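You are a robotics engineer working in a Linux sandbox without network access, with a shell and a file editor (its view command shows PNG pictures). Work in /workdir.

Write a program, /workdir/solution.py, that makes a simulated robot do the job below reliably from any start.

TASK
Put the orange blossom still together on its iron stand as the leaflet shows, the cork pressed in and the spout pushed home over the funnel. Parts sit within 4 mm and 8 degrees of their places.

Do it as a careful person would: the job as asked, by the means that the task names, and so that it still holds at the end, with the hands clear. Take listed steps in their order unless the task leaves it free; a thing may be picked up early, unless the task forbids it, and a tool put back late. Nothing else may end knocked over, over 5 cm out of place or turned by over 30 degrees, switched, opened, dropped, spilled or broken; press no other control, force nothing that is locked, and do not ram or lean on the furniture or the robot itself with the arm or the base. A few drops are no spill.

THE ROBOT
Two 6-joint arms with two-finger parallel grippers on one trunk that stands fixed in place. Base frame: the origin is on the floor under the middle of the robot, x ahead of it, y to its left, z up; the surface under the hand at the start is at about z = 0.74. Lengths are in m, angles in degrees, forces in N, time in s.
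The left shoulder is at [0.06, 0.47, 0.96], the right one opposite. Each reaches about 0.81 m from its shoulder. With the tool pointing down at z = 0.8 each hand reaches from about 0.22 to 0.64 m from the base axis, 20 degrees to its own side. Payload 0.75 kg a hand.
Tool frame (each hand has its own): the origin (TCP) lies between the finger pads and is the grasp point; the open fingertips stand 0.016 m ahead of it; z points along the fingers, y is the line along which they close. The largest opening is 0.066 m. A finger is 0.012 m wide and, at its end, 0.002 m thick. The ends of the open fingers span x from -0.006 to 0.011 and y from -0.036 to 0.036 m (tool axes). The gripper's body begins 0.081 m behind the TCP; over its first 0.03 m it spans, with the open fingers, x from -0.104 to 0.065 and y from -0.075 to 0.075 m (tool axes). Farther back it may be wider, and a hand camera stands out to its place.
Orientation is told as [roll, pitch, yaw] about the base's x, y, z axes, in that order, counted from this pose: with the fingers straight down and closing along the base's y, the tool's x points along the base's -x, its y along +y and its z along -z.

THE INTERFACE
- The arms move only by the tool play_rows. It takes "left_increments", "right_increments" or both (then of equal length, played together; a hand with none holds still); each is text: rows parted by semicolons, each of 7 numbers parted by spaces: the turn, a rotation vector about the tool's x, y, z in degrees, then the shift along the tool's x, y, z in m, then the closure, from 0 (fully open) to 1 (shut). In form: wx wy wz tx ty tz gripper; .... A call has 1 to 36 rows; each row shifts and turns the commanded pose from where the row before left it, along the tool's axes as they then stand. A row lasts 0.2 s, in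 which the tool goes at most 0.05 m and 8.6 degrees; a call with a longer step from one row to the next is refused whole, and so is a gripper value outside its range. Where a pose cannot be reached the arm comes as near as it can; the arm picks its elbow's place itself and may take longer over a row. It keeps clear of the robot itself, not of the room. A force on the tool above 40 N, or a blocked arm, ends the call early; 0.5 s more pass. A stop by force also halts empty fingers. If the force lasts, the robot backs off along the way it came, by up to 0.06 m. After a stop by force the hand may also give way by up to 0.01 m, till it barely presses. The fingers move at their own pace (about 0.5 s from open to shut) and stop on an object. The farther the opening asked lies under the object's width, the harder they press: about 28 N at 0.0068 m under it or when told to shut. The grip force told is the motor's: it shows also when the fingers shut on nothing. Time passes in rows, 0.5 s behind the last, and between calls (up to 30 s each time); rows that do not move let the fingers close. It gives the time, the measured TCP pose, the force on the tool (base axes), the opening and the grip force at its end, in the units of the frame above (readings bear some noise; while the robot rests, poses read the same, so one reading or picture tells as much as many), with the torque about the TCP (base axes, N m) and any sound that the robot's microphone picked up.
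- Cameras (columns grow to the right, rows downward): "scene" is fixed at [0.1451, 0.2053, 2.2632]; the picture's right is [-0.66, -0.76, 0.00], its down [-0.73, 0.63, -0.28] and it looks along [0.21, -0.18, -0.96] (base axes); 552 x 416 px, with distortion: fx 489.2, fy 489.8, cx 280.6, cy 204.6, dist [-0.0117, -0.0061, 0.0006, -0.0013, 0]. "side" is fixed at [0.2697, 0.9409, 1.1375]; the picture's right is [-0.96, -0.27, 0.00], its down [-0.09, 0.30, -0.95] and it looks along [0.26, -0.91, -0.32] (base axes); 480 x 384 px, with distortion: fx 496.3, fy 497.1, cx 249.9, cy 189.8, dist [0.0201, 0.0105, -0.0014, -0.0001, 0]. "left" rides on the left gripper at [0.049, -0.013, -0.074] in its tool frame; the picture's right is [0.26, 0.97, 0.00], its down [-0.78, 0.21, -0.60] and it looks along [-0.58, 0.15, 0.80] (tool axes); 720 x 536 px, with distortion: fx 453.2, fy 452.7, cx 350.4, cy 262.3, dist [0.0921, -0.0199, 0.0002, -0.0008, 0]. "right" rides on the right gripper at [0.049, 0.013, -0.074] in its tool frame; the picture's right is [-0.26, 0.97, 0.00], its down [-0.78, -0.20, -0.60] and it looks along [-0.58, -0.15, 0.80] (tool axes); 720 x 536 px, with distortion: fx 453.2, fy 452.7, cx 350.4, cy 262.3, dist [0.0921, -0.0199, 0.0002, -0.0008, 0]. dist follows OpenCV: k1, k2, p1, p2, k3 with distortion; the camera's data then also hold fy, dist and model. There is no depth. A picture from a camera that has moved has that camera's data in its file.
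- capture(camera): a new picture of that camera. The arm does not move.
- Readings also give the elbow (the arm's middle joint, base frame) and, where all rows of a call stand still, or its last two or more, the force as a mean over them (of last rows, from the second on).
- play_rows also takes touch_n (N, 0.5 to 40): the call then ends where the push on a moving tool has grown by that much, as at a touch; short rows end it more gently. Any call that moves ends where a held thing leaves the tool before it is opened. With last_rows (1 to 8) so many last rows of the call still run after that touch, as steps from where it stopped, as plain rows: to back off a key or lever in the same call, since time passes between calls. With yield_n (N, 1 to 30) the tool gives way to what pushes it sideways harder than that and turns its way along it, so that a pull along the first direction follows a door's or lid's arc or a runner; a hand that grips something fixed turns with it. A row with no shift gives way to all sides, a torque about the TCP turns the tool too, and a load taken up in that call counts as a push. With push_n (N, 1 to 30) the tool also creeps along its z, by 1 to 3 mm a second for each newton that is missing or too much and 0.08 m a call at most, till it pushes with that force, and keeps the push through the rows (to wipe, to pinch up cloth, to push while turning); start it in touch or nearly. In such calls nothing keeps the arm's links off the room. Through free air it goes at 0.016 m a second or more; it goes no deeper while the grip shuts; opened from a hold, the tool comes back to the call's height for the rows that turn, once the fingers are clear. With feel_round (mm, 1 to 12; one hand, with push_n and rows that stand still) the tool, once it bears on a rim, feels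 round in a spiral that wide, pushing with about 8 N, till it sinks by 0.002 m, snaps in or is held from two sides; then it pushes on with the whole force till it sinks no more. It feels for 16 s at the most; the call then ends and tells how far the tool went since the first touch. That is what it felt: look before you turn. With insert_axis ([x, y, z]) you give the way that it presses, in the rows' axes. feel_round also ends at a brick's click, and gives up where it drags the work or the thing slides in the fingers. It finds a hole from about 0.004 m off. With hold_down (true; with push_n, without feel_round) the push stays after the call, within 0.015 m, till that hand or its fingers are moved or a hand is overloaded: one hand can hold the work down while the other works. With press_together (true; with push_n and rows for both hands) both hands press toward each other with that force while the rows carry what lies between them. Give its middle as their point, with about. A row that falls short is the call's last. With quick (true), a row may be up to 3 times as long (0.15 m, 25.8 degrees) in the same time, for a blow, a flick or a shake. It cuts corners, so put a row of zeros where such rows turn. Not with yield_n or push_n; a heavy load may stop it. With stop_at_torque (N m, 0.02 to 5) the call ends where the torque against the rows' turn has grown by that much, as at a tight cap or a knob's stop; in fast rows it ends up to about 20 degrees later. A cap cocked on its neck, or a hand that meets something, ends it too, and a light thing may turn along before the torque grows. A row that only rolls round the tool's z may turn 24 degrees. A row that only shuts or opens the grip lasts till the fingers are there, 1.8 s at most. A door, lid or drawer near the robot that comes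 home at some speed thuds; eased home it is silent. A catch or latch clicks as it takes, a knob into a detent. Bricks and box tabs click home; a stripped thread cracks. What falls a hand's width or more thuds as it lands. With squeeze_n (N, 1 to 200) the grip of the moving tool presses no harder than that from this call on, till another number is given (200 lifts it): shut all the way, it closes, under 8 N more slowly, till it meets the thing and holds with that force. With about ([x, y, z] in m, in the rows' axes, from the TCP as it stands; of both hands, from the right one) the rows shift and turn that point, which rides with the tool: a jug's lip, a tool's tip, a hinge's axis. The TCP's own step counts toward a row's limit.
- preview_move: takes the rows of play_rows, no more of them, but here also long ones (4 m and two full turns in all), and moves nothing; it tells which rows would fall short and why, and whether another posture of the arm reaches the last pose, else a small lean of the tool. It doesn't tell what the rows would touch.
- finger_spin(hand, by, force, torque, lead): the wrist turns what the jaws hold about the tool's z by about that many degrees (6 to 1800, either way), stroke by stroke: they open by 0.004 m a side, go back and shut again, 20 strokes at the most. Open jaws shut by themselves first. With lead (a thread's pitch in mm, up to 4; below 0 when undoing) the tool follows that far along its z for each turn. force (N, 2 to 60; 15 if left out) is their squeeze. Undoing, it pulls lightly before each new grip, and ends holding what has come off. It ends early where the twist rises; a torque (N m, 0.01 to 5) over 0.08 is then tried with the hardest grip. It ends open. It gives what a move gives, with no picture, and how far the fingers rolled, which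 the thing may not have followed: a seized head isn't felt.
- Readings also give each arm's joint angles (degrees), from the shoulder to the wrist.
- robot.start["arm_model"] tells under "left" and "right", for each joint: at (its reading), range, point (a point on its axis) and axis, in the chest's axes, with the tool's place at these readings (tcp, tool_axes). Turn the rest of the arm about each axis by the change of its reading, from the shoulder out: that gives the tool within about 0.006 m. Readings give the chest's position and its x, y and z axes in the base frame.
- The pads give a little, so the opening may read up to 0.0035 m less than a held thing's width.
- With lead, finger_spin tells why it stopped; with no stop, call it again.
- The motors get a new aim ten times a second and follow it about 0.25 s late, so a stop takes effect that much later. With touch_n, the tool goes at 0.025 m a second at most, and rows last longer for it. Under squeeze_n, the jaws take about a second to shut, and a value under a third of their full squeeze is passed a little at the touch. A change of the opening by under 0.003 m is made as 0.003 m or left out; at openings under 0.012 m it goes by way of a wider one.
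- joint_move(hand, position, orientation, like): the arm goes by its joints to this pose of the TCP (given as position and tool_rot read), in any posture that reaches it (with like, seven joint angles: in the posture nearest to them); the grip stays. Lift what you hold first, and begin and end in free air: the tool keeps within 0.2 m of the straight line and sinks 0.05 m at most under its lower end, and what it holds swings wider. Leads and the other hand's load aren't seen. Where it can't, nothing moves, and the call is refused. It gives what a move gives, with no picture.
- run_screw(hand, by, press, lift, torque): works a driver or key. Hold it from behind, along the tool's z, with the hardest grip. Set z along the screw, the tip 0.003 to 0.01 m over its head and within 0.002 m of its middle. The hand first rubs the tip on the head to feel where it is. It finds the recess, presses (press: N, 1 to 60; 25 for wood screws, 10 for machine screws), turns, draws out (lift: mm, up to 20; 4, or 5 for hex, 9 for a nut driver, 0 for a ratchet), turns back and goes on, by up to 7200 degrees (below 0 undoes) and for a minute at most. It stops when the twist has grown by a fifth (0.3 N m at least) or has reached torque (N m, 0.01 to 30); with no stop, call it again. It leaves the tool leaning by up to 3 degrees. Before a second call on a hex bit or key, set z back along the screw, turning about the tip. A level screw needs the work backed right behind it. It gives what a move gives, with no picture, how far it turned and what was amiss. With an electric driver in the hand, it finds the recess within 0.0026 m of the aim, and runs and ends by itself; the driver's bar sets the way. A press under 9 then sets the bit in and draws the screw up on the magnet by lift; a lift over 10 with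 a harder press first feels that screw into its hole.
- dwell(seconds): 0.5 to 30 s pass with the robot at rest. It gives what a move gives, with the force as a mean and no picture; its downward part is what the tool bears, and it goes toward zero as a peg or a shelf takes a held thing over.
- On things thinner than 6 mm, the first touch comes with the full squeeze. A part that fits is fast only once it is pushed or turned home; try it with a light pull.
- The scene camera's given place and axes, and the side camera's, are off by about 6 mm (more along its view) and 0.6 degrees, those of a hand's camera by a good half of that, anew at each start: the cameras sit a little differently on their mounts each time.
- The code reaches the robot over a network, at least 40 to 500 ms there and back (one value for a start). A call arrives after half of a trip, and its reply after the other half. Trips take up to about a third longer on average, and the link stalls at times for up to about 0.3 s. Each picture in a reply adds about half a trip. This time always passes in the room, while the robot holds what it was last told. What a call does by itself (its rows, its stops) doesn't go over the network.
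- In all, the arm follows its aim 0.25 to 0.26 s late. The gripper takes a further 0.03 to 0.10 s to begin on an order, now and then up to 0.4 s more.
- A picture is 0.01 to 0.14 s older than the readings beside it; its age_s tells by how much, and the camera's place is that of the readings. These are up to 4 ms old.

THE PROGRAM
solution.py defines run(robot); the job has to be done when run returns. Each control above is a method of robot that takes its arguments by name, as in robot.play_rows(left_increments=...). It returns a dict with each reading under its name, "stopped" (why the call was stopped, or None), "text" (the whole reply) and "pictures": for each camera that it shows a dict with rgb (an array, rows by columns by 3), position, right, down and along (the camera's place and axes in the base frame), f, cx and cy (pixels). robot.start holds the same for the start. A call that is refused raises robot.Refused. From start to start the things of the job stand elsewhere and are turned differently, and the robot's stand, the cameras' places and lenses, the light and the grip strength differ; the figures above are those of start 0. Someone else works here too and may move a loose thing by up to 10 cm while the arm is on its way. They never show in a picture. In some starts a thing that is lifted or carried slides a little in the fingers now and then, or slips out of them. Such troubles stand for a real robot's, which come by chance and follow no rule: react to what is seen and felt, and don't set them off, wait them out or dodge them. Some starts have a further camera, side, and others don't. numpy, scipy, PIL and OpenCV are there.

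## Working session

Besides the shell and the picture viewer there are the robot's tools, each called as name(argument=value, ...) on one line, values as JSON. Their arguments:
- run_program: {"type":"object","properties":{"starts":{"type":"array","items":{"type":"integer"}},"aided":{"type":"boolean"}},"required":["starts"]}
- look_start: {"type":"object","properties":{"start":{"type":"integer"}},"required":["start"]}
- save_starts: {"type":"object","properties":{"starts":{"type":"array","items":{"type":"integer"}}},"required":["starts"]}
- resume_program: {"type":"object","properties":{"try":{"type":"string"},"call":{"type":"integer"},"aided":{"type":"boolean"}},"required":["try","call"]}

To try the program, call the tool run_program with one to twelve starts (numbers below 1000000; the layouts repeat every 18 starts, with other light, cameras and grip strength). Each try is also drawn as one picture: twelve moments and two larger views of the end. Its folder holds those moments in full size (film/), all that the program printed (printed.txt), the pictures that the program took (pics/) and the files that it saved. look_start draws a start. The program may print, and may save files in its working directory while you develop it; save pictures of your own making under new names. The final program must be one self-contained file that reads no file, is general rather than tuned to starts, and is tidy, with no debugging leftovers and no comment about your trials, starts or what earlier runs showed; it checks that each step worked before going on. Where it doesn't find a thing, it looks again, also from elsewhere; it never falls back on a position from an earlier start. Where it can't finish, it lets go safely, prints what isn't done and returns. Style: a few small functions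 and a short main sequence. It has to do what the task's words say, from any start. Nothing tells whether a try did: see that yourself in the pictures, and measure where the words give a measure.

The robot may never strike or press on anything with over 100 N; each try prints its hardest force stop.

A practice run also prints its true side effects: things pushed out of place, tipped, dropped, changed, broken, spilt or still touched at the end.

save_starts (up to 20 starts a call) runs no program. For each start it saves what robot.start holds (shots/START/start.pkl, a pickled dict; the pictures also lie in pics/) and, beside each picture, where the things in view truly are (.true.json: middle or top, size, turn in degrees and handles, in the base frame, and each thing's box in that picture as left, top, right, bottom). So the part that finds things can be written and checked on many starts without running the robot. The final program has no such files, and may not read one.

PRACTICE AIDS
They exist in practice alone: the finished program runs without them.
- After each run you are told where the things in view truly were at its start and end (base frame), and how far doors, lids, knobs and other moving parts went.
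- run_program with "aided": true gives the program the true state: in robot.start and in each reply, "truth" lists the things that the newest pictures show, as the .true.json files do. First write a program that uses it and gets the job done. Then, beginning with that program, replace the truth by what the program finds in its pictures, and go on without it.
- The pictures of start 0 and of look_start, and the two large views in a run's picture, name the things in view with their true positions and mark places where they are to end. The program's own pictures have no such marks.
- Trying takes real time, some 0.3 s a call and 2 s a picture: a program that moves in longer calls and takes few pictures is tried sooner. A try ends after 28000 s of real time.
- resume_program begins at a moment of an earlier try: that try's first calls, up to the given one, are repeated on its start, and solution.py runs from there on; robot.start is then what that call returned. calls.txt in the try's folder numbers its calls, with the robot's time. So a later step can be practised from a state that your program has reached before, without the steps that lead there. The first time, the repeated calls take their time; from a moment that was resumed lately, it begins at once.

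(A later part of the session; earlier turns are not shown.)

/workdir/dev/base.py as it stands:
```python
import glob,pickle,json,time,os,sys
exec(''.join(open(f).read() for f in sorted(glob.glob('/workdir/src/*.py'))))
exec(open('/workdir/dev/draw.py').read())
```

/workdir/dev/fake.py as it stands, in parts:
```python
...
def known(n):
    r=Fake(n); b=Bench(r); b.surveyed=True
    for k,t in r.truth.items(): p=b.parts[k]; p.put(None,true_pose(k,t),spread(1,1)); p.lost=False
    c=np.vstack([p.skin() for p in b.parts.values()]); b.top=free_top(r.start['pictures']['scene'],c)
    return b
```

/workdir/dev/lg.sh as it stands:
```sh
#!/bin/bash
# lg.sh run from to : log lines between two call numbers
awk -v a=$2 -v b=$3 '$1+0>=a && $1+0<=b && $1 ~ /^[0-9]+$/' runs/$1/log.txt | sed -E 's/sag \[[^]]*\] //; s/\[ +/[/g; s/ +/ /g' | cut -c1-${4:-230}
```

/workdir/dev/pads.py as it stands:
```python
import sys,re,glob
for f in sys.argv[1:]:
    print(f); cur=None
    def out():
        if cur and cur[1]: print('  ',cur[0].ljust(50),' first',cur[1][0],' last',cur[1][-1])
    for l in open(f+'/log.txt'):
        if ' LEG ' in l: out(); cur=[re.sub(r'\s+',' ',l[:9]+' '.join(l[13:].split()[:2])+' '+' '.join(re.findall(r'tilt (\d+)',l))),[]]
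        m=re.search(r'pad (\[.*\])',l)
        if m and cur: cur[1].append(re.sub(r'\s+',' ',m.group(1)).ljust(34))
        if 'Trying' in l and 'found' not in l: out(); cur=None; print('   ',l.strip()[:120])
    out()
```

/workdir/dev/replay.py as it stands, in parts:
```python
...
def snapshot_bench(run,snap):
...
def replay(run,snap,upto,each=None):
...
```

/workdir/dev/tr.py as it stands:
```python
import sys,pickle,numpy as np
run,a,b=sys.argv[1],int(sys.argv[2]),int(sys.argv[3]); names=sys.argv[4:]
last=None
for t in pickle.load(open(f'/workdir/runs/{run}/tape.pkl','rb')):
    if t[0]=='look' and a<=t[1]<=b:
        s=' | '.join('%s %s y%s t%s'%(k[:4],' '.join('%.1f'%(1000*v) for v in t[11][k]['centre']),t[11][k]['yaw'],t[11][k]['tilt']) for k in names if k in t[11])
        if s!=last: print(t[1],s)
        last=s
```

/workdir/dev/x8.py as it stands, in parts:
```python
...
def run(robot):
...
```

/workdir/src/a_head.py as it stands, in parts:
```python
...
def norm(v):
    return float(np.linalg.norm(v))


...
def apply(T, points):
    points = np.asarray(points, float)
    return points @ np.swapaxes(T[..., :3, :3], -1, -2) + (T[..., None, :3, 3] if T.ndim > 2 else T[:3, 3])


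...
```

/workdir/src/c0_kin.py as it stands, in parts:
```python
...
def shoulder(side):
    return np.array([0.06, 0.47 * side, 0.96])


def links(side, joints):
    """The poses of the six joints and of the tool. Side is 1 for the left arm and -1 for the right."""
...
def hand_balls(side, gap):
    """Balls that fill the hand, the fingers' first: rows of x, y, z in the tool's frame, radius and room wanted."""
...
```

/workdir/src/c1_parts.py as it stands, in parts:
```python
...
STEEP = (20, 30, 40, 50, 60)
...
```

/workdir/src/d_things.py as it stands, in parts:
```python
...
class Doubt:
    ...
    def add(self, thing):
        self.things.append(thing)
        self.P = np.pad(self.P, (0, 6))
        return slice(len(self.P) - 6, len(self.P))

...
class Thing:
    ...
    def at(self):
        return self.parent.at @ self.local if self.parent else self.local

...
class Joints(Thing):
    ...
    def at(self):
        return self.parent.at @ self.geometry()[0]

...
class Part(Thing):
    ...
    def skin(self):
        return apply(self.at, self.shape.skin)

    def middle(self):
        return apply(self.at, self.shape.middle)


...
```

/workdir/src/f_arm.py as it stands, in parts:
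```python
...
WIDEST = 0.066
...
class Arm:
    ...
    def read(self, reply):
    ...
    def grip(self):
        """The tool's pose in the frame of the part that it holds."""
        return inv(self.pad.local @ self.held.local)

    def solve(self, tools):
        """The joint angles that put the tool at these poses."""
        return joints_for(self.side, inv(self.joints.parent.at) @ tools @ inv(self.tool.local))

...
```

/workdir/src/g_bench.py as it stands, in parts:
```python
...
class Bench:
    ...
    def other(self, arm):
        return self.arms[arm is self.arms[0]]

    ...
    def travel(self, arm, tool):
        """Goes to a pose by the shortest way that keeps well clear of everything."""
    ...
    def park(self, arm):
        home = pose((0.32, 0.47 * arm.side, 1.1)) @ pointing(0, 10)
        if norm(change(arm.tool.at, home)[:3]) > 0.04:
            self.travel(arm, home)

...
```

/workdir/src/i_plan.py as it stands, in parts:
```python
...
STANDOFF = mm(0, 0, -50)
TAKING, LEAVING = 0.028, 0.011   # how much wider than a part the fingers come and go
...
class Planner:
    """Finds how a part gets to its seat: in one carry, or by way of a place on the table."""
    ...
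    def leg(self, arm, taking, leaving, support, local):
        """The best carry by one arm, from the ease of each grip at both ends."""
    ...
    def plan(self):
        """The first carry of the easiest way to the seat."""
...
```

```bash
cd /workdir; grep -E "^ *399 " runs/018_start11/calls.txt | cut -c1-400; grep -E "^ *74[34] " runs/018_start13/calls.txt | cut -c1-400; cat > dev/t45.py <<'E'
exec(open('/workdir/dev/base.py').read())
exec(open('/workdir/dev/fake.py').read())
E
cat dev/fake.py dev/t37.py dev/replay.py; python3 - <<'E'
exec(open('/workdir/dev/base.py').read())
s=pickle.load(open('shots/0/start.pkl','rb')) if os.path.exists('shots/0/start.pkl') else pickle.load(open(glob.glob('shots/*/start.pkl')[0],'rb'))
for j in s['arm_model']['left']['joints'] if isinstance(s['arm_model']['left'],dict) and 'joints' in s['arm_model']['left'] else [s['arm_model']['left']]: print(j)
E
```

```text
399 897.3 s play_rows
743 1482.9 s play_rows
744 1485.5 s play_rows
class Fake:
    """kinematic stand-in for the robot"""
    class Refused(Exception): pass
    def __init__(s,n):
        s.start=pickle.load(open(f'/workdir/shots/{n}/start.pkl','rb')); s.T={h:read_pose(s.start,h) for h in('left','right')}; s.g={'left':0,'right':0}; s.calls=0; s.rows=0
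        s.truth={TRUE_NAMES[t['name']]:t for f in glob.glob(f'/workdir/shots/{n}/pics/*.true.json') for t in json.load(open(f))['things'] if t['name'] in TRUE_NAMES}
    def play_rows(s,**k):
        s.calls+=1
        for h in s.T:
            for r in k.get(h+'_increments','').split(';'):
                if r.strip():
                    v=np.array(r.split(),float); assert norm(v[:3])<=8.6 and norm(v[3:6])<=.05 and 0<=v[6]<=1,v
                    s.T[h]=s.T[h]@pose(v[3:6],Rotation.from_rotvec(v[:3],degrees=True).as_matrix()); s.g[h]=v[6]; s.rows+=1
        d={'stopped':None}
        for h,T in s.T.items():
            d[h+'_position']=T[:3,3]; d[h+'_tool_rot']=Rotation.from_matrix(T[:3,:3]@np.diag([-1.,1,-1])).as_euler('xyz',degrees=True); d[h+'_finger_gap']=0.066*(1-s.g[h]); d[h+'_contact_force']=[0,0,0]; d[h+'_gripper_force']=0
        return d
def known(n):
    r=Fake(n); b=Bench(r); b.surveyed=True
    for k,t in r.truth.items(): p=b.parts[k]; p.put(None,true_pose(k,t),spread(1,1)); p.lost=False
    c=np.vstack([p.skin() for p in b.parts.values()]); b.top=free_top(r.start['pictures']['scene'],c)
    return b
exec(open('/workdir/dev/base.py').read()); exec(open('/workdir/dev/fake.py').read())
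os.makedirs('/tmp/fk%s'%sys.argv[1],exist_ok=True); os.chdir('/tmp/fk%s'%sys.argv[1])
exec(open('/workdir/dev/hook.py').read())
def look(s,arm):
    for p in s.parts.values(): p.lost=False
    return list(s.parts.values())
Bench.look=look; Arm.holds=lambda s:s.held is not None
_ho=Arm.hold
def hold(s,part,grip): _ho(s,part,inv(part.at)@s.tool.at)
Arm.hold=hold
def learn(s,moved): s.sag=np.zeros(6)
Arm.learn=learn; PLAY[:]=1e-6
for n in map(int,sys.argv[1:]):
    b=known(n); b.robot=Rec(b.robot); t0=time.time(); Dev.calls=0
    try:
        persist(b,b.parts['stand'],shift_stand)
        for name in ORDER: persist(b,b.parts[name],fit)
        for a in b.arms: b.park(a)
    except Exception: print(traceback.format_exc()[-250:])
    print(n,'calls',Dev.calls,'rows',b.robot.r.rows,'%.0fs'%(time.time()-t0),flush=True)
# replays recorded looks from a snapshot:  b,view,arm = replay(run,snap,call)
import re
def snapshot_bench(run,snap):
    n=int(run.split('start')[1]); 
    class R: start=pickle.load(open('/workdir/shots/0/start.pkl','rb'))
    b=Bench(R); s=pickle.load(open('/workdir/runs/%s/snap_%04d.pkl'%(run,snap),'rb'))
    while len(b.doubt.things)<len(s['things']): Thing(b.doubt)
    T=b.doubt.things; b.doubt.P=s['P'].copy()
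    for t,(p,l) in zip(T,s['things']): t.parent,t.local=(None if p is None else T[p]),l
    for k,v in s['lost'].items(): b.parts[k].lost=v
    for a,d in zip(b.arms,s['arms']):
        d=dict(d); a.joints.read=d.pop('read'); h=d.pop('held'); a.held=h and b.parts[h]; a.__dict__.update(d)
    b.top=s['top']; b.surveyed=s['surveyed']; return b
def replay(run,snap,upto,each=None):
    b=snapshot_bench(run,snap); tape=pickle.load(open('/workdir/runs/%s/tape.pkl'%run,'rb')); gaps={}
    for l in open('/workdir/runs/%s/log.txt'%run):
        m=re.match(r'\s*(\d+)\s+\d+\s+(go|grip) (\w).*gap (\S+)',l)
        if m: gaps[int(m[1]),m[3]]=float(m[4])/1000
    for t in tape:
        if not snap<t[1]<=upto: continue
        arm=b.arms[t[2]=='right']
        if t[0]=='play':
            T=links(arm.side,t[4])[6]; n=arm.name
            arm.read({n+'_position':T[:3,3],n+'_tool_rot':Rotation.from_matrix(T[:3,:3]@np.diag([-1.,1,-1])).as_euler('xyz',degrees=True),n+'_finger_gap':gaps.get((t[1],n[0]),arm.gap),n+'_contact_force':t[7]})
        else:
            pic=dict(t[7],rgb=cv2.imread('/workdir/runs/%s/r%04d.png'%(run,t[1]))[:,:,::-1])
            b.robot.capture=lambda camera,pic=pic:{'pictures':{camera:pic}}; b.truth=t[11]
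            if t[1]==upto: return b,View(pic,arm.lens),arm
            if each: each(b,arm,t[1])
            else: b.look(arm)
{'at': [60.1, 14.19, 0.0, 70.15, -0.04, 96.42, 60.02], 'range': [[-175.0, 175.0], [-104.0, 70.0], [0.0, 0.0], [2.0, 178.0], [-175.0, 175.0], [-105.0, 126.0], [-175.0, 175.0]], 'point': [[0.06, 0.47, -0.048], [0.06, 0.47, 0.0], [0.06, 0.47, 0.0], [0.1255, 0.3562, 0.2762], [0.2247, 0.1836, 0.296], [0.2743, 0.0974, 0.3058], [0.2736, 0.0986, 0.2011]], 'axis': [[0.0, 0.0, -1.0], [0.8669, 0.4985, 0.0], [0.0, 0.0, 0.0], [0.8669, 0.4985, 0.0], [-0.4961, 0.8627, -0.0986], [0.8669, 0.4986, 0.0007], [0.006, -0.012, 0.9999]], 'slides': [False, False, False, False, False, False, False], 'tcp': [0.2731, 0.0998, 0.1061], 'tool_axes': [[-1.0, 0.0005, 0.0052], [0.0006, 0.9999, 0.012], [-0.0052, 0.012, -0.9999]]}
```

```bash
cd /workdir; cat > dev/t45.py <<'E'
exec(open('/workdir/dev/base.py').read()); exec(open('/workdir/dev/replay.py').read())
import itertools
np.set_printoptions(precision=0,suppress=True,linewidth=200)
for run,snap,name,call in(('018_start11',398,'cork',399),('018_start13',741,'spout',744)):
    b=snapshot_bench(run,snap); part=b.parts[name]; leg=Planner(b,part).plan(); arm=leg.arm
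    def follow(paths):
        for a,p in paths.items():
            print(a.name,len(p)); print(p[::3]); a.joints.read=p[-1]-a.joints.local
    b.follow=follow
    if name=='spout': b.park(b.other(arm))
    arm.opening=min(part.kind.width / 1000 + TAKING, WIDEST)
    b.travel(arm,part.at@leg.grip@STANDOFF)
    T=pickle.load(open(f'runs/{run}/tape.pkl','rb'))
    for t in T:
        if t[0]=='play' and call-1<=t[1]<=call+1: print(t[1],t[2],t[3],t[4])
E
OMP_NUM_THREADS=1 python3 dev/t45.py
```

```text
right 35
[[ 47.  22. 102.  17.  53. -52.]
 [ 50.  24.  99.  10.  56. -32.]
 [ 54.  26.  96.   3.  60. -13.]
 [ 58.  29.  93.  -5.  64.   7.]
 [ 62.  31.  90. -12.  68.  27.]
 [ 65.  34.  87. -19.  71.  47.]
 [ 69.  36.  84. -26.  75.  66.]
 [ 73.  39.  81. -34.  79.  86.]
 [ 77.  41.  78. -41.  82. 106.]
 [ 80.  43.  75. -48.  86. 125.]
 [ 80.  46.  75. -48.  84. 128.]
 [ 80.  52.  75. -49.  80. 132.]]
400 right [ 81.  51.  75. -49.  80. 134.] [ 81.  51.  75. -48.  80. 134.]
right 26
[[ 66.  26.  63. -26.  64.  55.]
 [ 66.  26.  59. -25.  67.  53.]
 [ 56.  19.  67. -21.  70.  45.]
 [ 46.  11.  74. -18.  73.  37.]
 [ 36.   3.  81. -14.  76.  29.]
 [ 26.  -4.  88. -10.  79.  21.]
 [ 16. -12.  95.  -6.  82.  13.]
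 [  6. -20. 102.  -2.  86.   5.]
 [ -0. -25. 107.   1.  88.  -1.]]
left 48
[[  62.   31.  116. -123.   70. -120.]
 [  66.   22.  128. -121.   73. -118.]
 [  70.   14.  140. -118.   77. -116.]
 [  71.   11.  144. -117.   78. -115.]
 [  68.   12.  141.  -97.   75. -108.]
 [  64.   13.  139.  -77.   71. -100.]
 [  60.   13.  137.  -57.   68.  -93.]
 [  57.   14.  134.  -37.   65.  -86.]
 [  53.   15.  132.  -17.   62.  -78.]
 [  49.   15.  130.    3.   58.  -71.]
 [  46.   16.  128.   23.   55.  -63.]
 [  42.   17.  125.   43.   52.  -56.]
 [  38.   17.  123.   63.   49.  -49.]
 [  35.   18.  121.   83.   45.  -41.]
 [  31.   19.  119.  103.   42.  -34.]
 [  27.   19.  116.  123.   39.  -27.]]
745 left [ 51.  15. 130.  -2.  58. -70.] [ 51.  15. 130.  -2.  58. -70.]
```

```bash
cd /workdir; cat > dev/t46.py <<'E'
exec(open('/workdir/dev/base.py').read())
np.set_printoptions(precision=0,suppress=True,linewidth=200)
def info(side,q):
    P=links(side,q); h=hand_balls(side,0.04); p=apply(P[6],h[:,:3]); i=np.argmin(p[:,0]-h[:,3])
    d=np.linalg.norm((p-shoulder(side))[:,:2],axis=1)-h[:,3]
    return (p[i,0]-h[i,3])*1000,p[i]*1000,d.min()*1000,p[d.argmin()]*1000,P[6][:3,3]*1000
print(info(-1,[81,51,75,-49,80,134])); print(info(1,[51,15,130,-2,58,-70]))
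R=[]
for f in glob.glob('runs/01[5-8]_*/tape.pkl'):
    for t in pickle.load(open(f,'rb')):
        if t[0]=='play':
            s=1 if t[2]=='left' else -1
            for q in t[5][::3]: R.append((*info(s,q),f[5:16],t[1]))
seen=set()
for key in(0,2):
  R.sort(key=lambda r:r[key]); n=0
  for r in R:
    if (key,r[5],r[6]//10) not in seen and n<9: seen.add((key,r[5],r[6]//10)); n+=1; print(key,'%.0f'%r[0],r[1],'%.0f'%r[2],r[3],r[5:])
E
OMP_NUM_THREADS=1 python3 dev/t46.py
```

```text
(np.float64(98.20667760277735), array([140.,  37., 926.]), np.float64(415.4777751604136), array([184., -49., 857.]), array([280., -33., 801.]))
(np.float64(156.45817068609372), array([160., 277., 881.]), np.float64(193.51588326707105), array([191., 322., 889.]), array([209., 295., 805.]))
0 39 [  81.  -68. 1248.] 325 [ 151. -135. 1178.] ('018_start13', 109)
0 46 [  88. -101. 1001.] 313 [ 187. -159.  971.] ('018_start3/', 172)
0 48 [  90. -101.  960.] 315 [ 190. -158.  930.] ('018_start3/', 194)
0 48 [  90.  -63. 1070.] 333 [ 150. -126.  987.] ('018_start11', 165)
0 50 [  92.  -69. 1085.] 330 [ 174. -136. 1030.] ('018_start13', 222)
0 51 [  93.  -61. 1064.] 335 [ 153. -125.  983.] ('018_start11', 197)
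0 51 [  93.   89. 1272.] 337 [ 186.  133. 1211.] ('018_start13', 345)
0 66 [ 108.   11. 1107.] 385 [ 186.   82. 1050.] ('018_start11', 384)
0 71 [113.  52. 963.] 424 [156. -34. 893.] ('018_start11', 402)
2 148 [ 171.  591. 1102.] 141 [ 171.  591. 1102.] ('018_start11', 388)
2 154 [ 177.  590. 1110.] 145 [ 177.  590. 1110.] ('018_start11', 390)
2 218 [ 232.  475. 1230.] 158 [ 232.  475. 1230.] ('018_start8/', 291)
2 220 [ 234.  475. 1227.] 160 [ 234.  475. 1227.] ('018_start7/', 245)
2 222 [ 236.  460. 1169.] 162 [ 236.  460. 1169.] ('018_start11', 695)
2 222 [ 236.  452. 1171.] 163 [ 236.  452. 1171.] ('018_start15', 907)
2 222 [ 236.  451. 1171.] 163 [ 236.  451. 1171.] ('018_start15', 859)
2 222 [ 236.  451. 1170.] 163 [ 236.  451. 1170.] ('018_start15', 715)
2 222 [ 236.  449. 1179.] 163 [ 236.  449. 1179.] ('018_start15', 1771)
```

View /workdir/start0/pics/000_side.png

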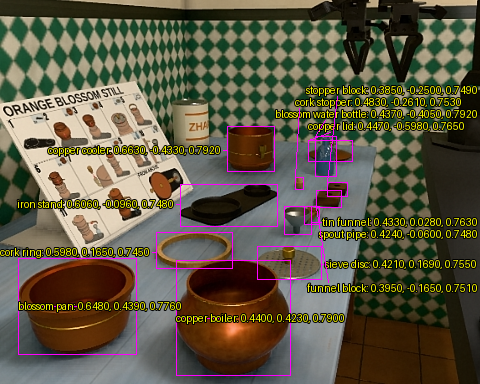

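```bash
cd /workdir; ls shots | tr '\n' ' '; cat > dev/t47.py <<'E'
exec(open('/workdir/dev/base.py').read()); exec(open('/workdir/dev/fake.py').read())
np.set_printoptions(precision=1,suppress=True,linewidth=200)
def moment(q):
    s=np.radians(q[...,1]); f=np.radians(q[...,1]+q[...,2]); 
    e=0.3*np.sin(s)+0.06*np.cos(s); 
    h=np.cos(np.radians(q[...,4]))*np.sin(f)+np.sin(np.radians(q[...,4]))*np.cos(np.radians(q[...,3]))*np.cos(f)
    w=e+0.3*np.sin(f)
    return 9.81*(0.8*(0.22*np.sin(s)+0.02*np.cos(s))+0.41*(e+0.11*np.sin(f))+0.29*(e+0.25*np.sin(f))+0.115*(w+0.047*h)+0.7*(w+0.11*h))
if __name__=='__main__':
  for n in range(18):
    b=known(n); out=[]
    for name in('cooler','boiler','pan'):
        p=b.parts[name]; pl=Planner(b,p); arm=max(b.arms,key=lambda a:pl.taking[a].max()); T=p.at@p.kind.grips; m=moment(arm.solve(T)); tilt=np.round(np.degrees(np.arccos(-T[:,2,2])))
        r=norm((p.middle()-shoulder(arm.side))[:2]); ok=pl.taking[arm]>0.5
        out.append('%s %s r %.2f '%(name,arm.name[0],r)+' '.join('%4.1f'%m[ok&(tilt==t)].min(initial=99) for t in STEEP))
    print(n,' | '.join(out))
  for f in sorted(glob.glob('runs/018_*/tape.pkl')):
    T=[t for t in pickle.load(open(f,'rb')) if t[0]=='play']; last={}
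    for t in T:
        if t[6] in('cooler',) and t[2] in last and abs(t[4][1]-last[t[2]][1])>0.3: print(f[9:16],t[1],'own %.1f'%moment(t[4]),'d %.1f'%(t[4][1]-last[t[2]][1]),'lag',t[3]-t[4],'F',t[7])
        last[t[2]]=t[4]
E
OMP_NUM_THREADS=1 python3 dev/t47.py
```

```text
0 1 10 11 12 13 14 15 16 17 2 3 4 5 6 7 8 9 0 cooler r r 0.60  8.1  7.8 99.0 99.0 99.0 | boiler l r 0.38  4.3  4.0  4.0 99.0 99.0 | pan l r 0.59  7.9  7.7  7.5  7.5 99.0
1 cooler r r 0.73 99.0 99.0 99.0 99.0 99.0 | boiler l r 0.36  3.9  3.7  3.9 99.0 99.0 | pan l r 0.56  7.4  7.1  7.0  6.9 99.0
2 cooler r r 0.60  8.1  7.8 99.0 99.0 99.0 | boiler l r 0.37  4.0  3.8  3.9 99.0 99.0 | pan l r 0.63  8.6  8.3  8.1  8.0 99.0
3 cooler r r 0.71 99.0  9.7 99.0 99.0 99.0 | boiler l r 0.38  4.2  4.0  3.9 99.0 99.0 | pan l r 0.59  7.9  7.7  7.5  7.4 99.0
4 cooler r r 0.59  7.9  7.7 99.0 99.0 99.0 | boiler l r 0.44  5.4  5.1  5.0 99.0 99.0 | pan l r 0.68  9.5  9.2  8.9  8.8 99.0
5 cooler r r 0.59  7.8  7.6 99.0 99.0 99.0 | boiler l r 0.39  4.4  4.1  4.1 99.0 99.0 | pan l r 0.60  8.1  7.9  7.7  7.6 99.0
6 cooler r r 0.59  7.8  7.5 99.0 99.0 99.0 | boiler l r 0.40  4.5  4.3  4.2 99.0 99.0 | pan l r 0.67  9.3  9.0  8.8  8.7 99.0
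7 cooler r r 0.69 99.0  9.4 99.0 99.0 99.0 | boiler l r 0.41  4.7  4.5  4.4 99.0 99.0 | pan l r 0.65  8.9  8.6  8.4  8.3 99.0
8 cooler r r 0.61  8.4  8.1 99.0 99.0 99.0 | boiler l r 0.38  4.2  4.0  4.0 99.0 99.0 | pan l r 0.58  7.7  7.6  7.4  7.3 99.0
9 cooler r r 0.52  6.5  6.3 99.0 99.0 99.0 | boiler l r 0.40  4.5  4.3  4.2 99.0 99.0 | pan l r 0.59  7.9  7.7  7.5  7.4 99.0
10 cooler r r 0.59  7.9  7.6 99.0 99.0 99.0 | boiler l r 0.39  4.5  4.2  4.2 99.0 99.0 | pan l r 0.59  7.9  7.7  7.5  7.4 99.0
11 cooler r r 0.62  8.4  8.1 99.0 99.0 99.0 | boiler l r 0.41  4.7  4.5  4.4 99.0 99.0 | pan l r 0.64  8.7  8.5  8.3  8.2 99.0
12 cooler r r 0.58  7.7  7.4 99.0 99.0 99.0 | boiler l r 0.38  4.2  4.0  3.9 99.0 99.0 | pan l r 0.59  8.0  7.7  7.5  7.5 99.0
13 cooler r r 0.58  7.8  7.5 99.0 99.0 99.0 | boiler l r 0.39  4.4  4.2  4.1 99.0 99.0 | pan l r 0.61  8.2  7.9  7.8  7.7 99.0
14 cooler r r 0.55  7.1  6.9 99.0 99.0 99.0 | boiler l r 0.38  4.2  3.9  3.9 99.0 99.0 | pan l r 0.64  8.8  8.5  8.3  8.2 99.0
15 cooler r r 0.62  8.2  8.0 99.0 99.0 99.0 | boiler l r 0.38  4.2  3.9  3.9 99.0 99.0 | pan l r 0.59  7.9  7.7  7.5  7.5 99.0
16 cooler r r 0.55  7.1  6.8 99.0 99.0 99.0 | boiler l r 0.39  4.4  4.1  4.0 99.0 99.0 | pan l r 0.58  7.7  7.5  7.3  7.3 99.0
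17 cooler r r 0.57  7.5  7.3 99.0 99.0 99.0 | boiler l r 0.38  4.2  4.0  4.0 99.0 99.0 | pan l r 0.63  8.6  8.4  8.2  8.1 99.0
start11 357 own 8.1 d -0.8 lag [ 0.1 -3.2 -1.1 -1.2 -0.3  0.1] F [ 0.1  0.6 -9. ]
start11 358 own 8.1 d -2.0 lag [ 0.1 -3.  -0.7 -1.  -0.2 -0. ] F [12.   0.9 -7.8]
start11 360 own 8.3 d -1.0 lag [ 0.2  0.2 -0.3 -0.3 -0.7 -0.7] F [ 1.   1.1 -0.9]
start11 364 own 8.4 d 0.6 lag [-0.2  0.5 -1.  -0.2  0.  -0.5] F [ 1.5  1.1 -2.7]
start11 369 own 8.4 d 0.5 lag [-0.1  0.5 -1.4 -0.3 -0.2 -0.8] F [-3.7 -4.  -6.3]
start11 375 own 8.4 d -0.7 lag [ 0.1 -2.3 -0.3 -0.3 -0.4 -0.6] F [ 8.6 10.   0.2]
start13 337 own 8.5 d -0.8 lag [ 0.4 -3.2 -0.6 -0.5  0.   0.1] F [-0.1  0.3 -8.9]
start13 338 own 8.4 d -1.9 lag [ 0.3 -2.7 -0.6 -0.2  0.  -0.6] F [10.7  1.  -5.6]
start13 340 own 8.4 d -8.6 lag [ 0.3 -0.4  1.   0.  -1.  -0.8] F [ 0.9  1.2 -2.2]
start13 344 own 8.3 d -1.6 lag [ 0.  -2.9  0.3  0.2 -0.9 -0.9] F [ 8.9 11.  -2.3]
start13 348 own 8.3 d -0.7 lag [ 0.  -2.6 -0.3  0.3 -0.5 -0.7] F [ 8.7 11.2 -2. ]
```

```bash
cd /workdir; cat > dev/t48.py <<'E'
exec(open('/workdir/dev/base.py').read()); exec(open('/workdir/dev/fake.py').read())
def plan_view(b,title,S=330):
    im=np.full((int(0.62*S),int(1.5*S),3),255,'u1'); px=lambda p:np.int32(np.c_[(0.75-p[:,1])*S,(0.84-p[:,0])*S])
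    lo,hi=b.top; cv2.polylines(im,[px(np.array([lo,(lo[0],hi[1]),hi,(hi[0],lo[1])]))],True,(200,200,200))
    for k,p in b.parts.items():
        s=p.skin()[:,:2]; cv2.polylines(im,[px(s[ConvexHull(s).vertices])],True,(0,0,200) if k=='cooler' else (0,0,0))
        cv2.putText(im,k[:3] if ' ' not in k else 'B',tuple(map(int,px(p.middle()[None])[0]+(-10,3))),0,0.35,(160,0,0))
    cv2.circle(im,tuple(map(int,px(np.array([[0.47,0]]))[0])),int(0.07*S),(0,180,0)); cv2.circle(im,tuple(map(int,px(np.array([[0.06,-0.47]]))[0])),int(0.61*S),(200,200,255))
    cv2.putText(im,title,(3,14),0,0.5,(0,0,0)); return im
if __name__=='__main__':
    ims=[plan_view(known(n),str(n)) for n in range(18)]
    cv2.imwrite('v/m.png',np.vstack([np.hstack(ims[i:i+3]) for i in range(0,18,3)]))
E
OMP_NUM_THREADS=1 python3 dev/t48.py; python3 - <<'E'
import pickle,glob,numpy as np
src=open('/workdir/dev/t47.py').read(); exec(src[src.index('def moment'):src.index('if __name')])
for f in sorted(glob.glob('/workdir/runs/01[5-8]_*/tape.pkl')):
    T=[t for t in pickle.load(open(f,'rb')) if t[0]=='play']; last={}; R={}
    for t in T:
        if t[2] in last and t[4][1]-last[t[2]][1]<-0.5 and moment(t[4])>7.3 and t[6] in(None,'pan','boiler','bottle','lid'): R.setdefault(t[6],[]).append((moment(t[4]),(t[3]-t[4])[1]))
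        last[t[2]]=t[4]
    print(f[14:25],{k:'%.1f %.1f n%d'%(*sorted(v,key=lambda x:x[1])[len(v)//6],len(v)) for k,v in R.items()})
E
```

```text
015_start13 {}
015_start17 {None: '8.2 -2.6 n10', 'pan': '8.9 -3.1 n5', 'lid': '8.8 -3.0 n3'}
018_start11 {None: '7.7 -2.3 n14', 'pan': '8.9 -2.8 n5', 'lid': '8.8 -2.9 n3', 'bottle': '8.3 -1.5 n1'}
018_start13 {None: '8.1 -2.4 n22', 'pan': '8.9 -3.2 n8', 'lid': '8.4 -2.5 n3', 'bottle': '9.7 -3.0 n2'}
018_start15 {None: '8.3 -2.7 n4'}
018_start3/ {None: '7.8 -2.5 n8', 'pan': '8.5 -3.1 n4'}
018_start7/ {None: '8.5 -2.7 n5', 'pan': '9.0 -3.0 n3'}
018_start8/ {None: '8.9 -2.4 n11', 'boiler': '9.2 -1.1 n1', 'pan': '8.9 -3.0 n3'}
```

View /workdir/v/m.png

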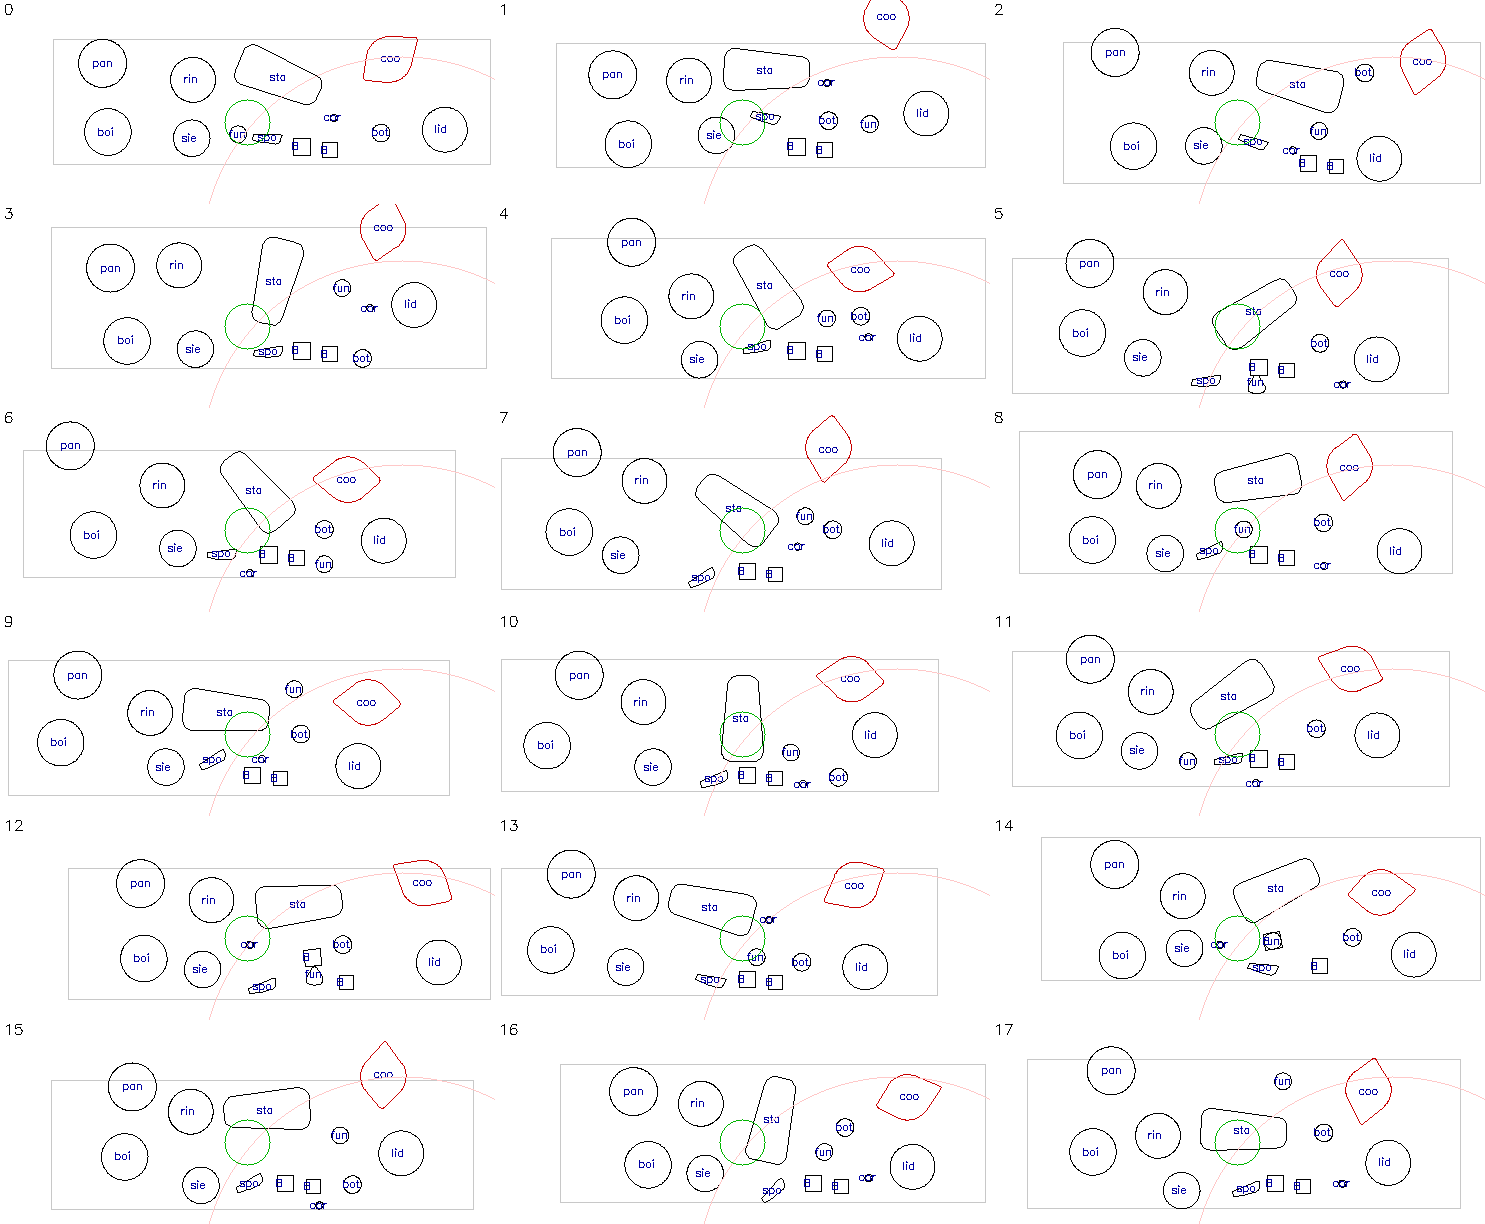

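```bash
cd /workdir; python3 - <<'E'
import pickle,glob,numpy as np
np.set_printoptions(precision=1,suppress=True,linewidth=200)
src=open('/workdir/dev/t47.py').read(); exec(src[src.index('def moment'):src.index('if __name')])
for run,a,b in(('018_start7',238,250),('018_start8',284,296),('018_start13',335,342),('018_start11',355,360),('018_start7',116,120)):
    for t in pickle.load(open(f'runs/{run}/tape.pkl','rb')):
        if t[0]=='play' and a<=t[1]<=b: print(run[4:],t[1],t[6],'own %.1f'%moment(t[4]),'q',t[4][:3],'lag',(t[3]-t[4])[1:3],'F',t[7],len(t[5]))
E
python3 dev/pads.py runs/018_start13 runs/018_start11 runs/018_start15 runs/018_start8 | cut -c1-150 | grep -v Trying
```

```text
start7 238 None own 9.6 q [16.2 55.9 46.2] lag [-0.2  0.4] F [-11.8  -3.5   0.8] 2
start7 239 None own 9.6 q [16.2 56.1 45.9] lag [-0.4  0.7] F [-12.3  -3.1  -0.1] 4
start7 240 cooler own 9.6 q [16.2 56.2 43.7] lag [-4.3  0.3] F [ -0.5   0.2 -10.6] 6
start7 241 cooler own 9.6 q [16.1 56.1 43.7] lag [-6.1  0.2] F [18.8  5.9 -9.8] 5
start7 243 None own 1.8 q [ -3.6 -26.6 109.9] lag [-0.2 -0.2] F [-0.2 -1.2  1.2] 3
start7 244 None own 1.8 q [ -4.8 -26.6 109.8] lag [-0.2 -0.2] F [-1.  -0.4 -0.6] 4
start7 245 None own 1.8 q [ -7.2 -25.6  97.7] lag [ 0.2 -0.7] F [-2.8  0.  -4. ] 13
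start7 246 cooler own 9.6 q [16.1 56.1 44.1] lag [-0.1  0.2] F [-2.9 -0.9 -3.8] 3
start7 247 cooler own 9.5 q [16.1 56.1 42.9] lag [-4.  -1.2] F [  2.5   1.  -10.2] 6
start7 248 cooler own 9.6 q [16.1 56.  40.9] lag [-5.5 -0.7] F [ 10.3   2.6 -10.8] 5
start8 284 None own 9.4 q [-0.6 55.7 50.3] lag [ 0.5 -1.3] F [-10.7   0.9   0.6] 2
start8 285 None own 9.5 q [-0.5 56.  49.6] lag [ 0.2 -0.6] F [-11.   -1.    0.5] 4
start8 286 cooler own 9.5 q [-0.5 56.  46.9] lag [-3.9 -0.1] F [-0.2  0.6 -7.8] 6
start8 287 cooler own 9.5 q [-0.7 55.7 48.3] lag [-5.8  0.7] F [24.9 -0.5 -8.8] 4
start8 289 None own 1.8 q [ -2.9 -26.6 109.2] lag [-0.3 -0. ] F [ 1.  -0.4  2.6] 3
start8 290 None own 1.8 q [ -4.3 -26.7 109.3] lag [-0.3 -0. ] F [ 0.5 -0.3  1.3] 4
start8 291 None own 1.8 q [ -6.5 -25.3  97.4] lag [ 0.1 -0.8] F [-3.  -1.5 -4.8] 13
start8 292 cooler own 9.5 q [-0.6 55.7 47.7] lag [-0.   0.1] F [-5.7  0.  -1.5] 3
start8 293 cooler own 9.5 q [-0.6 55.6 46. ] lag [-3.6 -1.7] F [  4.1   0.7 -10.4] 6
start8 294 cooler own 9.5 q [-0.6 55.5 45.2] lag [-5.3 -1.3] F [ 11.9  -0.4 -12.4] 5
start13 335 None own 8.5 q [ 2.7 48.2 61. ] lag [0.4 0.3] F [ 2.  -1.2  2.2] 3
start13 336 None own 8.5 q [ 2.7 48.2 61.2] lag [0.4 0.2] F [ 3.3 -2.   6.6] 4
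start13 337 cooler own 8.5 q [ 2.7 47.4 59.4] lag [-3.2 -0.6] F [-0.1  0.3 -8.9] 6
start13 338 cooler own 8.4 q [ 2.8 45.5 59.7] lag [-2.7 -0.6] F [10.7  1.  -5.6] 3
start13 340 cooler own 8.4 q [52.1 36.9 41.7] lag [-0.4  1. ] F [ 0.9  1.2 -2.2] 30
start13 341 None own 4.9 q [ 32.9   1.4 111.3] lag [0.6 0.2] F [-1.4  0.9  0.9] 12
start11 355 None own 8.1 q [ 7.  39.1 78.2] lag [ 0.7 -1.3] F [-6.5 -1.2  1.1] 3
start11 356 None own 8.1 q [ 7.  39.2 78.2] lag [ 0.7 -1.2] F [-8.2 -1.6  2.1] 4
start11 357 cooler own 8.1 q [ 7.  38.3 76.6] lag [-3.2 -1.1] F [ 0.1  0.6 -9. ] 6
start11 358 cooler own 8.1 q [ 7.  36.4 76.8] lag [-3.  -0.7] F [12.   0.9 -7.8] 3
start11 360 cooler own 8.3 q [49.3 35.3 44.1] lag [ 0.2 -0.3] F [ 1.   1.1 -0.9] 27
start7 116 None own 9.0 q [-6.7 52.7 55. ] lag [ 0.1 -0.3] F [-8.5  0.   0.6] 3
start7 117 None own 9.1 q [-6.7 53.1 54.2] lag [-0.3  0.6] F [-7.2  0.5  2.1] 4
start7 118 pan own 9.0 q [-6.6 51.8 52.6] lag [-3.  -0.4] F [-0.2  0.  -5.8] 6
start7 119 pan own 9.0 q [-6.6 50.7 52.2] lag [-2.8 -0.1] F [10.1  0.8 -4.6] 2
runs/018_start13
    22 73 funnel left 29 30                            first [ 0.3 -0.1 0.5 0.1 0.4 -0.3]        last [ 0.5 -0.1 0.4 -0.1 0.5 -0.4]     
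    47 132 cork right 31 30                            first [ 0.9 -0.4 -1.1 0. -0.2 0.2]        last [ 0.8 -0.4 -0.9 0.1 0.2 0.1]      
    93 211 boiler left 20 20                           first [-0.6 -0. -1.3 0.9 0.4 0.1]         last [-1.2 -0. -0.4 1.6 0.6 -0.1]      
   130 290 pan left 20 20                              first [ 0. 0. 0. 0. 0. 0.]                last [ 0. 0. 0. 0. 0. 0.]              
   165 354 pan left 20 20                              first [ 0. 0. 0. 0. 0. 0.]                last [ 0. 0. 0. 0. 0. 0.]              
   202 431 pan left 20 20                              first [-1.5 -0.2 1.4 4.6 -0.2 1.9]        last [-3.9 -0.5 0.2 5.3 -0.3 -1.9]     
   245 515 sieve left 25 25                            first [-1.5 0.2 -2.7 0.2 0. -0.1]         last [-1.3 0.2 -3.8 -1.5 5.8 -2.7]     
   293 602 ring left 20 20                             first [ 1.7 0.7 -2. -0.6 -0.5 1.6]        last [ 1.8 0.6 -2.3 -0.3 -1.6 2.2]     
   329 664 cooler right 30 30                          first [-1. 0.6 -0.9 -1.5 0.2 0.1]         last [-1.5 0.7 -0.6 -1.5 0.3 1. ]      
   368 738 cork right 52 128                           first [ 2. -0.2 1.7 0.7 -1.6 -0.6]        last [ 3.3 0.4 -0.2 2.5 -0.6 -1.9]     
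   442 887 cork right 31 30                            first [ 0.6 -0.2 -1.6 -0.6 -1.1 0.5]      last [ 0.6 0. -2.8 2.2 2.2 -1.1]       
   500 996 lid right 40 40                             first [-0.5 -0.2 0. 0.1 -0.2 -0.1]        last [-0.2 -0.2 -0.3 0. 0.2 0.1]       
   552 1079 bottle left 60 60                          first [ 0.6 0.3 -1.5 -0.9 1. -1.8]        last [ 0.7 0. -2.4 -0.9 -1.9 0.1]      
   592 1183 funnel left 9 10                           first [-1.3 -0.2 0. 0.2 0.3 0.3]          last [-1.9 -0.1 0.4 0.4 0.3 0.1]       
   629 1257 spout left 3 90                            first [-1.2 0.5 -1.7 -1.1 0. -0.1]        last [-2. 0.4 -1.6 -0.3 -1. -0.8]      
   747 1491 spout left 72 69                           first [ 3. 0.2 -0.3 -3.2 -9.6 2.2]        last [ 1.5 0.6 -1.8 11.3 4.2 -17.7]    
runs/018_start11
    21 78 spout left 3 0                               first [-0.8 0.1 -0.5 -3. 0.6 -0.3]        last [-0.7 0.1 -0.8 -2.7 0.7 -0.5]     
   149 331 boiler left 20 20                           first [-0.5 -0.1 1.6 1.4 0. 1.1]          last [ 0.5 -0.3 3.1 1.2 1.4 2.4]       
   199 435 pan left 20 20                              first [-0.8 -0.5 0.8 6.5 0.3 -0.1]        last [ -9. -0.9 5.1 37.3 4. -18.9]     
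   251 546 sieve left 20 21                            first [ 0.6 0.2 -1. 0.1 0.2 -0. ]         last [-0.1 0.3 -0.5 0.8 2.4 0.6]       
   308 668 ring left 20 20                             first [ 1.4 0.3 -0.2 0.4 0. 2.6]          last [ 2.3 0.1 -0.1 1.2 -1. 2.3]       
   349 749 cooler right 30 30                          first [ 1.3 0.1 -0. -2.2 0.5 2.9]         last [ 0.5 0.5 -0.7 -2.3 -0. 0.4]      
   404 909 cork right 51 128                           first [-1.1 -0.5 0.7 -0.4 0.3 1.1]        last [ 0.3 -0.2 -3.5 0.4 0.2 1. ]      
   511 1166 lid right 40 40                            first [ 0.3 0.6 -1.4 -0. -0.4 -0. ]       last [ 0.2 0.3 -1.3 -1.1 2.5 1.7]      
   564 1278 bottle right 10 10                         first [ 1.6 -0.3 -2.9 0.1 -0.6 0.3]       last [ 1.2 0.1 -3.3 -0.1 -1.1 0.1]     
   587 1347 bottle left 20 20                          first [-0.5 0.1 -1.1 1.8 -0.6 0.3]        last [-1.2 -0.1 -0.5 0.9 5.8 -2. ]     
   631 1463 funnel left 9 10                           first [-0.1 -0.1 0.4 0. 0.6 -1.3]         last [-0. 0.1 1.8 -0.2 0.1 -1.8]       
runs/018_start15
    21 67 ring left 20 20                              first [ 3. 0.3 0. 0.9 13.1 5.9]           last [ 3.2 0.3 -0. 0.4 13.6 6.4]       
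    68 154 boiler left 20 20                           first [ 1.1 0.1 -1.9 1.7 0.4 -3.2]        last [ 0.1 -1.2 12.3 14.5 -1.2 -8.6]   
runs/018_start8
    20 57 funnel left 29 30                            first [ 0.5 -0.1 0.4 -0.1 -0. -0. ]       last [ 0.6 -0.2 0.4 -0.1 0.1 0.1]      
    43 101 spout left 3 0                              first [-0.3 0. -1.5 -0.1 0.2 -1.5]        last [-0.4 0.1 -1.3 -0.2 0.2 -1.6]     
   120 224 boiler left 20 20                           first [-1.6 0. 1.8 2. -0.6 1.8]           last [-2.2 -0.2 1.3 1.6 0.1 0.5]       
   160 298 pan left 20 20                              first [ 1.5 -0.3 0.5 2.9 -0.5 -1.9]       last [ 2.4 -0.5 -0.2 3.2 -0.1 -0.5]    
   199 374 sieve left 30 30                            first [-0.4 0.3 -0.2 0.4 1.2 -0.3]        last [-0.7 0.2 -0.3 0.2 2.3 -0.1]      
   241 452 ring left 30 30                             first [ 0.6 0.7 -0. -0.2 -0.7 0.7]        last [ 1.6 0.4 -0. 0.5 -1.3 0.6]       
```

```bash
cd /workdir; bash dev/lg.sh 018_start15 74 92 210; python3 dev/tr.py 018_start15 70 95 boiler stand; grep -n -B12 -A3 thud runs/015_start17/log.txt | cut -c1-170 | sed -E 's/sag \[[^]]*\] //; s/\[ +/[/g; s/ +/ /g' | tail -12
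```

```text
 74 164 go l 2 at [471 335 843] miss [-1.1 0.1 -0.8] 0.4d F [-1.3 0.1 2.4] gap 30.8
 75 165 grip l gap 2.1 force 32.8
 76 167 go l 6 at [472 336 869] miss [0.7 0.1 -3. ] 0.4d F [-0.4 0. -7.8] gap 2.1
 77 167 look l pan 0.69 boile 0.70 | err [8.9 1.7 -1.4] tilt 2.9/3.0 pad [1.1 0.1 -1.9 1.7 0.4 -3.2]
 77 167 ===== seat.run
 78 175 go l 30 at [457 -15 888] miss [-1.6 2. -1.8] 0.9d F [0.8 -2.1 -0.6] gap 2.1
 79 180 go r 21 at [469 -129 836] miss [-3.1 0.5 -6.2] 1.1d F [-5.3 -2.9 1.3] gap 66.1
 80 180 look r boile 0.18 stand 0.58 sieve 0.78 f 0.74 f 0.84 | err [14.7 12.3 24.7] tilt 0.9/14.0 rel [8.1 10.8 24.4] off [-4.4 5.3 41.3] pad [1.1 0.1 -1.8 1.7 0.4 -3.2]
 81 180 look l boile 0.18 coole 0.81 | err [14.8 11.5 24.6] tilt 1.2/14.0 rel [8.2 10. 24.4] off [-4.3 4.4 41.3] pad [1.1 0.1 -1.8 1.7 0.4 -3.2]
 82 180 look r boile 0.53 stand 0.77 sieve 0.78 f 0.79 f 0.84 | err [6.1 0.2 -0.3] tilt 14.5/14.0 rel [-0.4 -1.2 -0.4] off [-12.8 -6.7 15.6] pad [2.5 -0.1 11.8 15.2 -1.7 -8. ]
 83 180 look l boile 0.68 coole 0.81 | err [6. -0.2 0.3] tilt 14.1/14.0 rel [-0.4 -1.5 0.1] off [-12.9 -7. 16.2] pad [0.1 -1.2 12.3 14.5 -1.2 -8.6]
 83 180 offset 17.7 26.9 turned 14.2
 84 185 STOP stopped in row 7 (left hand): the held thing left the tool; the commanded pose is now the measured one
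 84 185 Trying again: the arm stopped (stopped in row 7 (left hand): the held thing left the tool; the commanded pose is now the measured one).
 84 185 ===== recover
 86 188 grip l gap 10.9 force 0.0
 87 190 go l 10 at [437 -9 946] miss [3. 1.3 0.2] 0.9d F [6.1 -9. -0.4] gap 10.9
 87 190 ===== inspect
 88 197 go r 22 at [316 -472 1107] miss [-4. -2. 6.9] 1.5d F [4.5 0.3 3.1] gap 66.1
 89 201 go l 9 at [429 67 1029] miss [1. 0.8 3.5] 0.5d F [2.8 -3. -2.6] gap 66.1
 90 201 look l stand 0.38 sieve 0.89 funne 0.58 LOST stand,boiler
 91 209 go l 15 at [426 391 1092] miss [-1.2 3.6 -0.5] 0.9d F [6.9 -1. 2.4] gap 66.1
 92 209 look l ring 0.88 LOST stand,boiler
70 boil 425.0 372.0 790.0 y-153.0 t0 | stan 505.0 70.0 748.0 y83.0 t0
77 boil 425.0 369.0 815.0 y-148.0 t3 | stan 505.0 70.0 748.0 y83.0 t0
80 boil 485.0 5.0 811.0 y107.0 t14 | stan 505.0 70.0 748.0 y83.0 t0
82 boil 485.0 5.0 810.0 y107.0 t14 | stan 505.0 70.0 748.0 y83.0 t0
90 boil 488.0 6.0 805.0 y104.0 t14 | stan 505.0 70.0 748.0 y83.0 t0
467-438 732 go r 1 at [502 -118 895] miss [0.2 -0.1 -0.5] 0.1d F [2. 3.1 -1.6] gap 51.1
468-439 732 look l coole 0.71 stand 0.57 f 0.50 pan 0.69 funne 0.68 lid 0.78 boile 0.64 bottl 0.73 f 0.63 | err [8.2 -3.5 -0.8] tilt 4.0/4.0 rel [0.5 -0.7 0.9] off [
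469-440 732 look r funne 0.86 stand 0.78 funne 0.73 pan 0.65 | err [8.4 -2.7 -0.5] tilt 3.9/4.0 rel [0.8 0.1 1.2] off [1. -1.2 18. ] pad [2.4 0.2 -0.2 0.7 0.6 
470-441 735 go r 3 at [503 -117 892] miss [1.9 -0.1 5.1] 0.7d F [1.8 0.6 4.1] gap 51.1
471-442 736 go r 5 at [505 -116 892] miss [4. 0.7 12.9] 1.6d F [-2.7 -3.9 11.8] gap 51.1
472-443 738 go r 6 at [505 -115 892] miss [4.2 1. 15.3] 1.6d F [-2.2 -4.3 19.8] gap 51.1
473-444 738 look l stand 0.59 coole 0.69 f 0.52 pan 0.69 funne 0.66 lid 0.80 boile 0.62 bottl 0.72 f 0.61 | err [7.9 -2.8 -1.1] tilt 3.6/3.0 rel [0.2 -0. 0.6] off [
474-444 738 ===== let_go
475:446 742 SOUND heard thud
476-446 742 grip r gap 62.1 force 0.2
477-447 745 go r 12 at [478 -122 945] miss [3.8 -1.2 2.6] 0.6d F [4.3 4.6 -0.6] gap 62.1
478-448 745 look l f 0.62 stand 0.59 coole 0.70 pan 0.68 funne 0.28 lid 0.78 f 0.87 boile 0.64 bottl 0.75 | err [90.9 -103.2 107.9] tilt 3.4/180.0 rel [83.1 -100.3 
```

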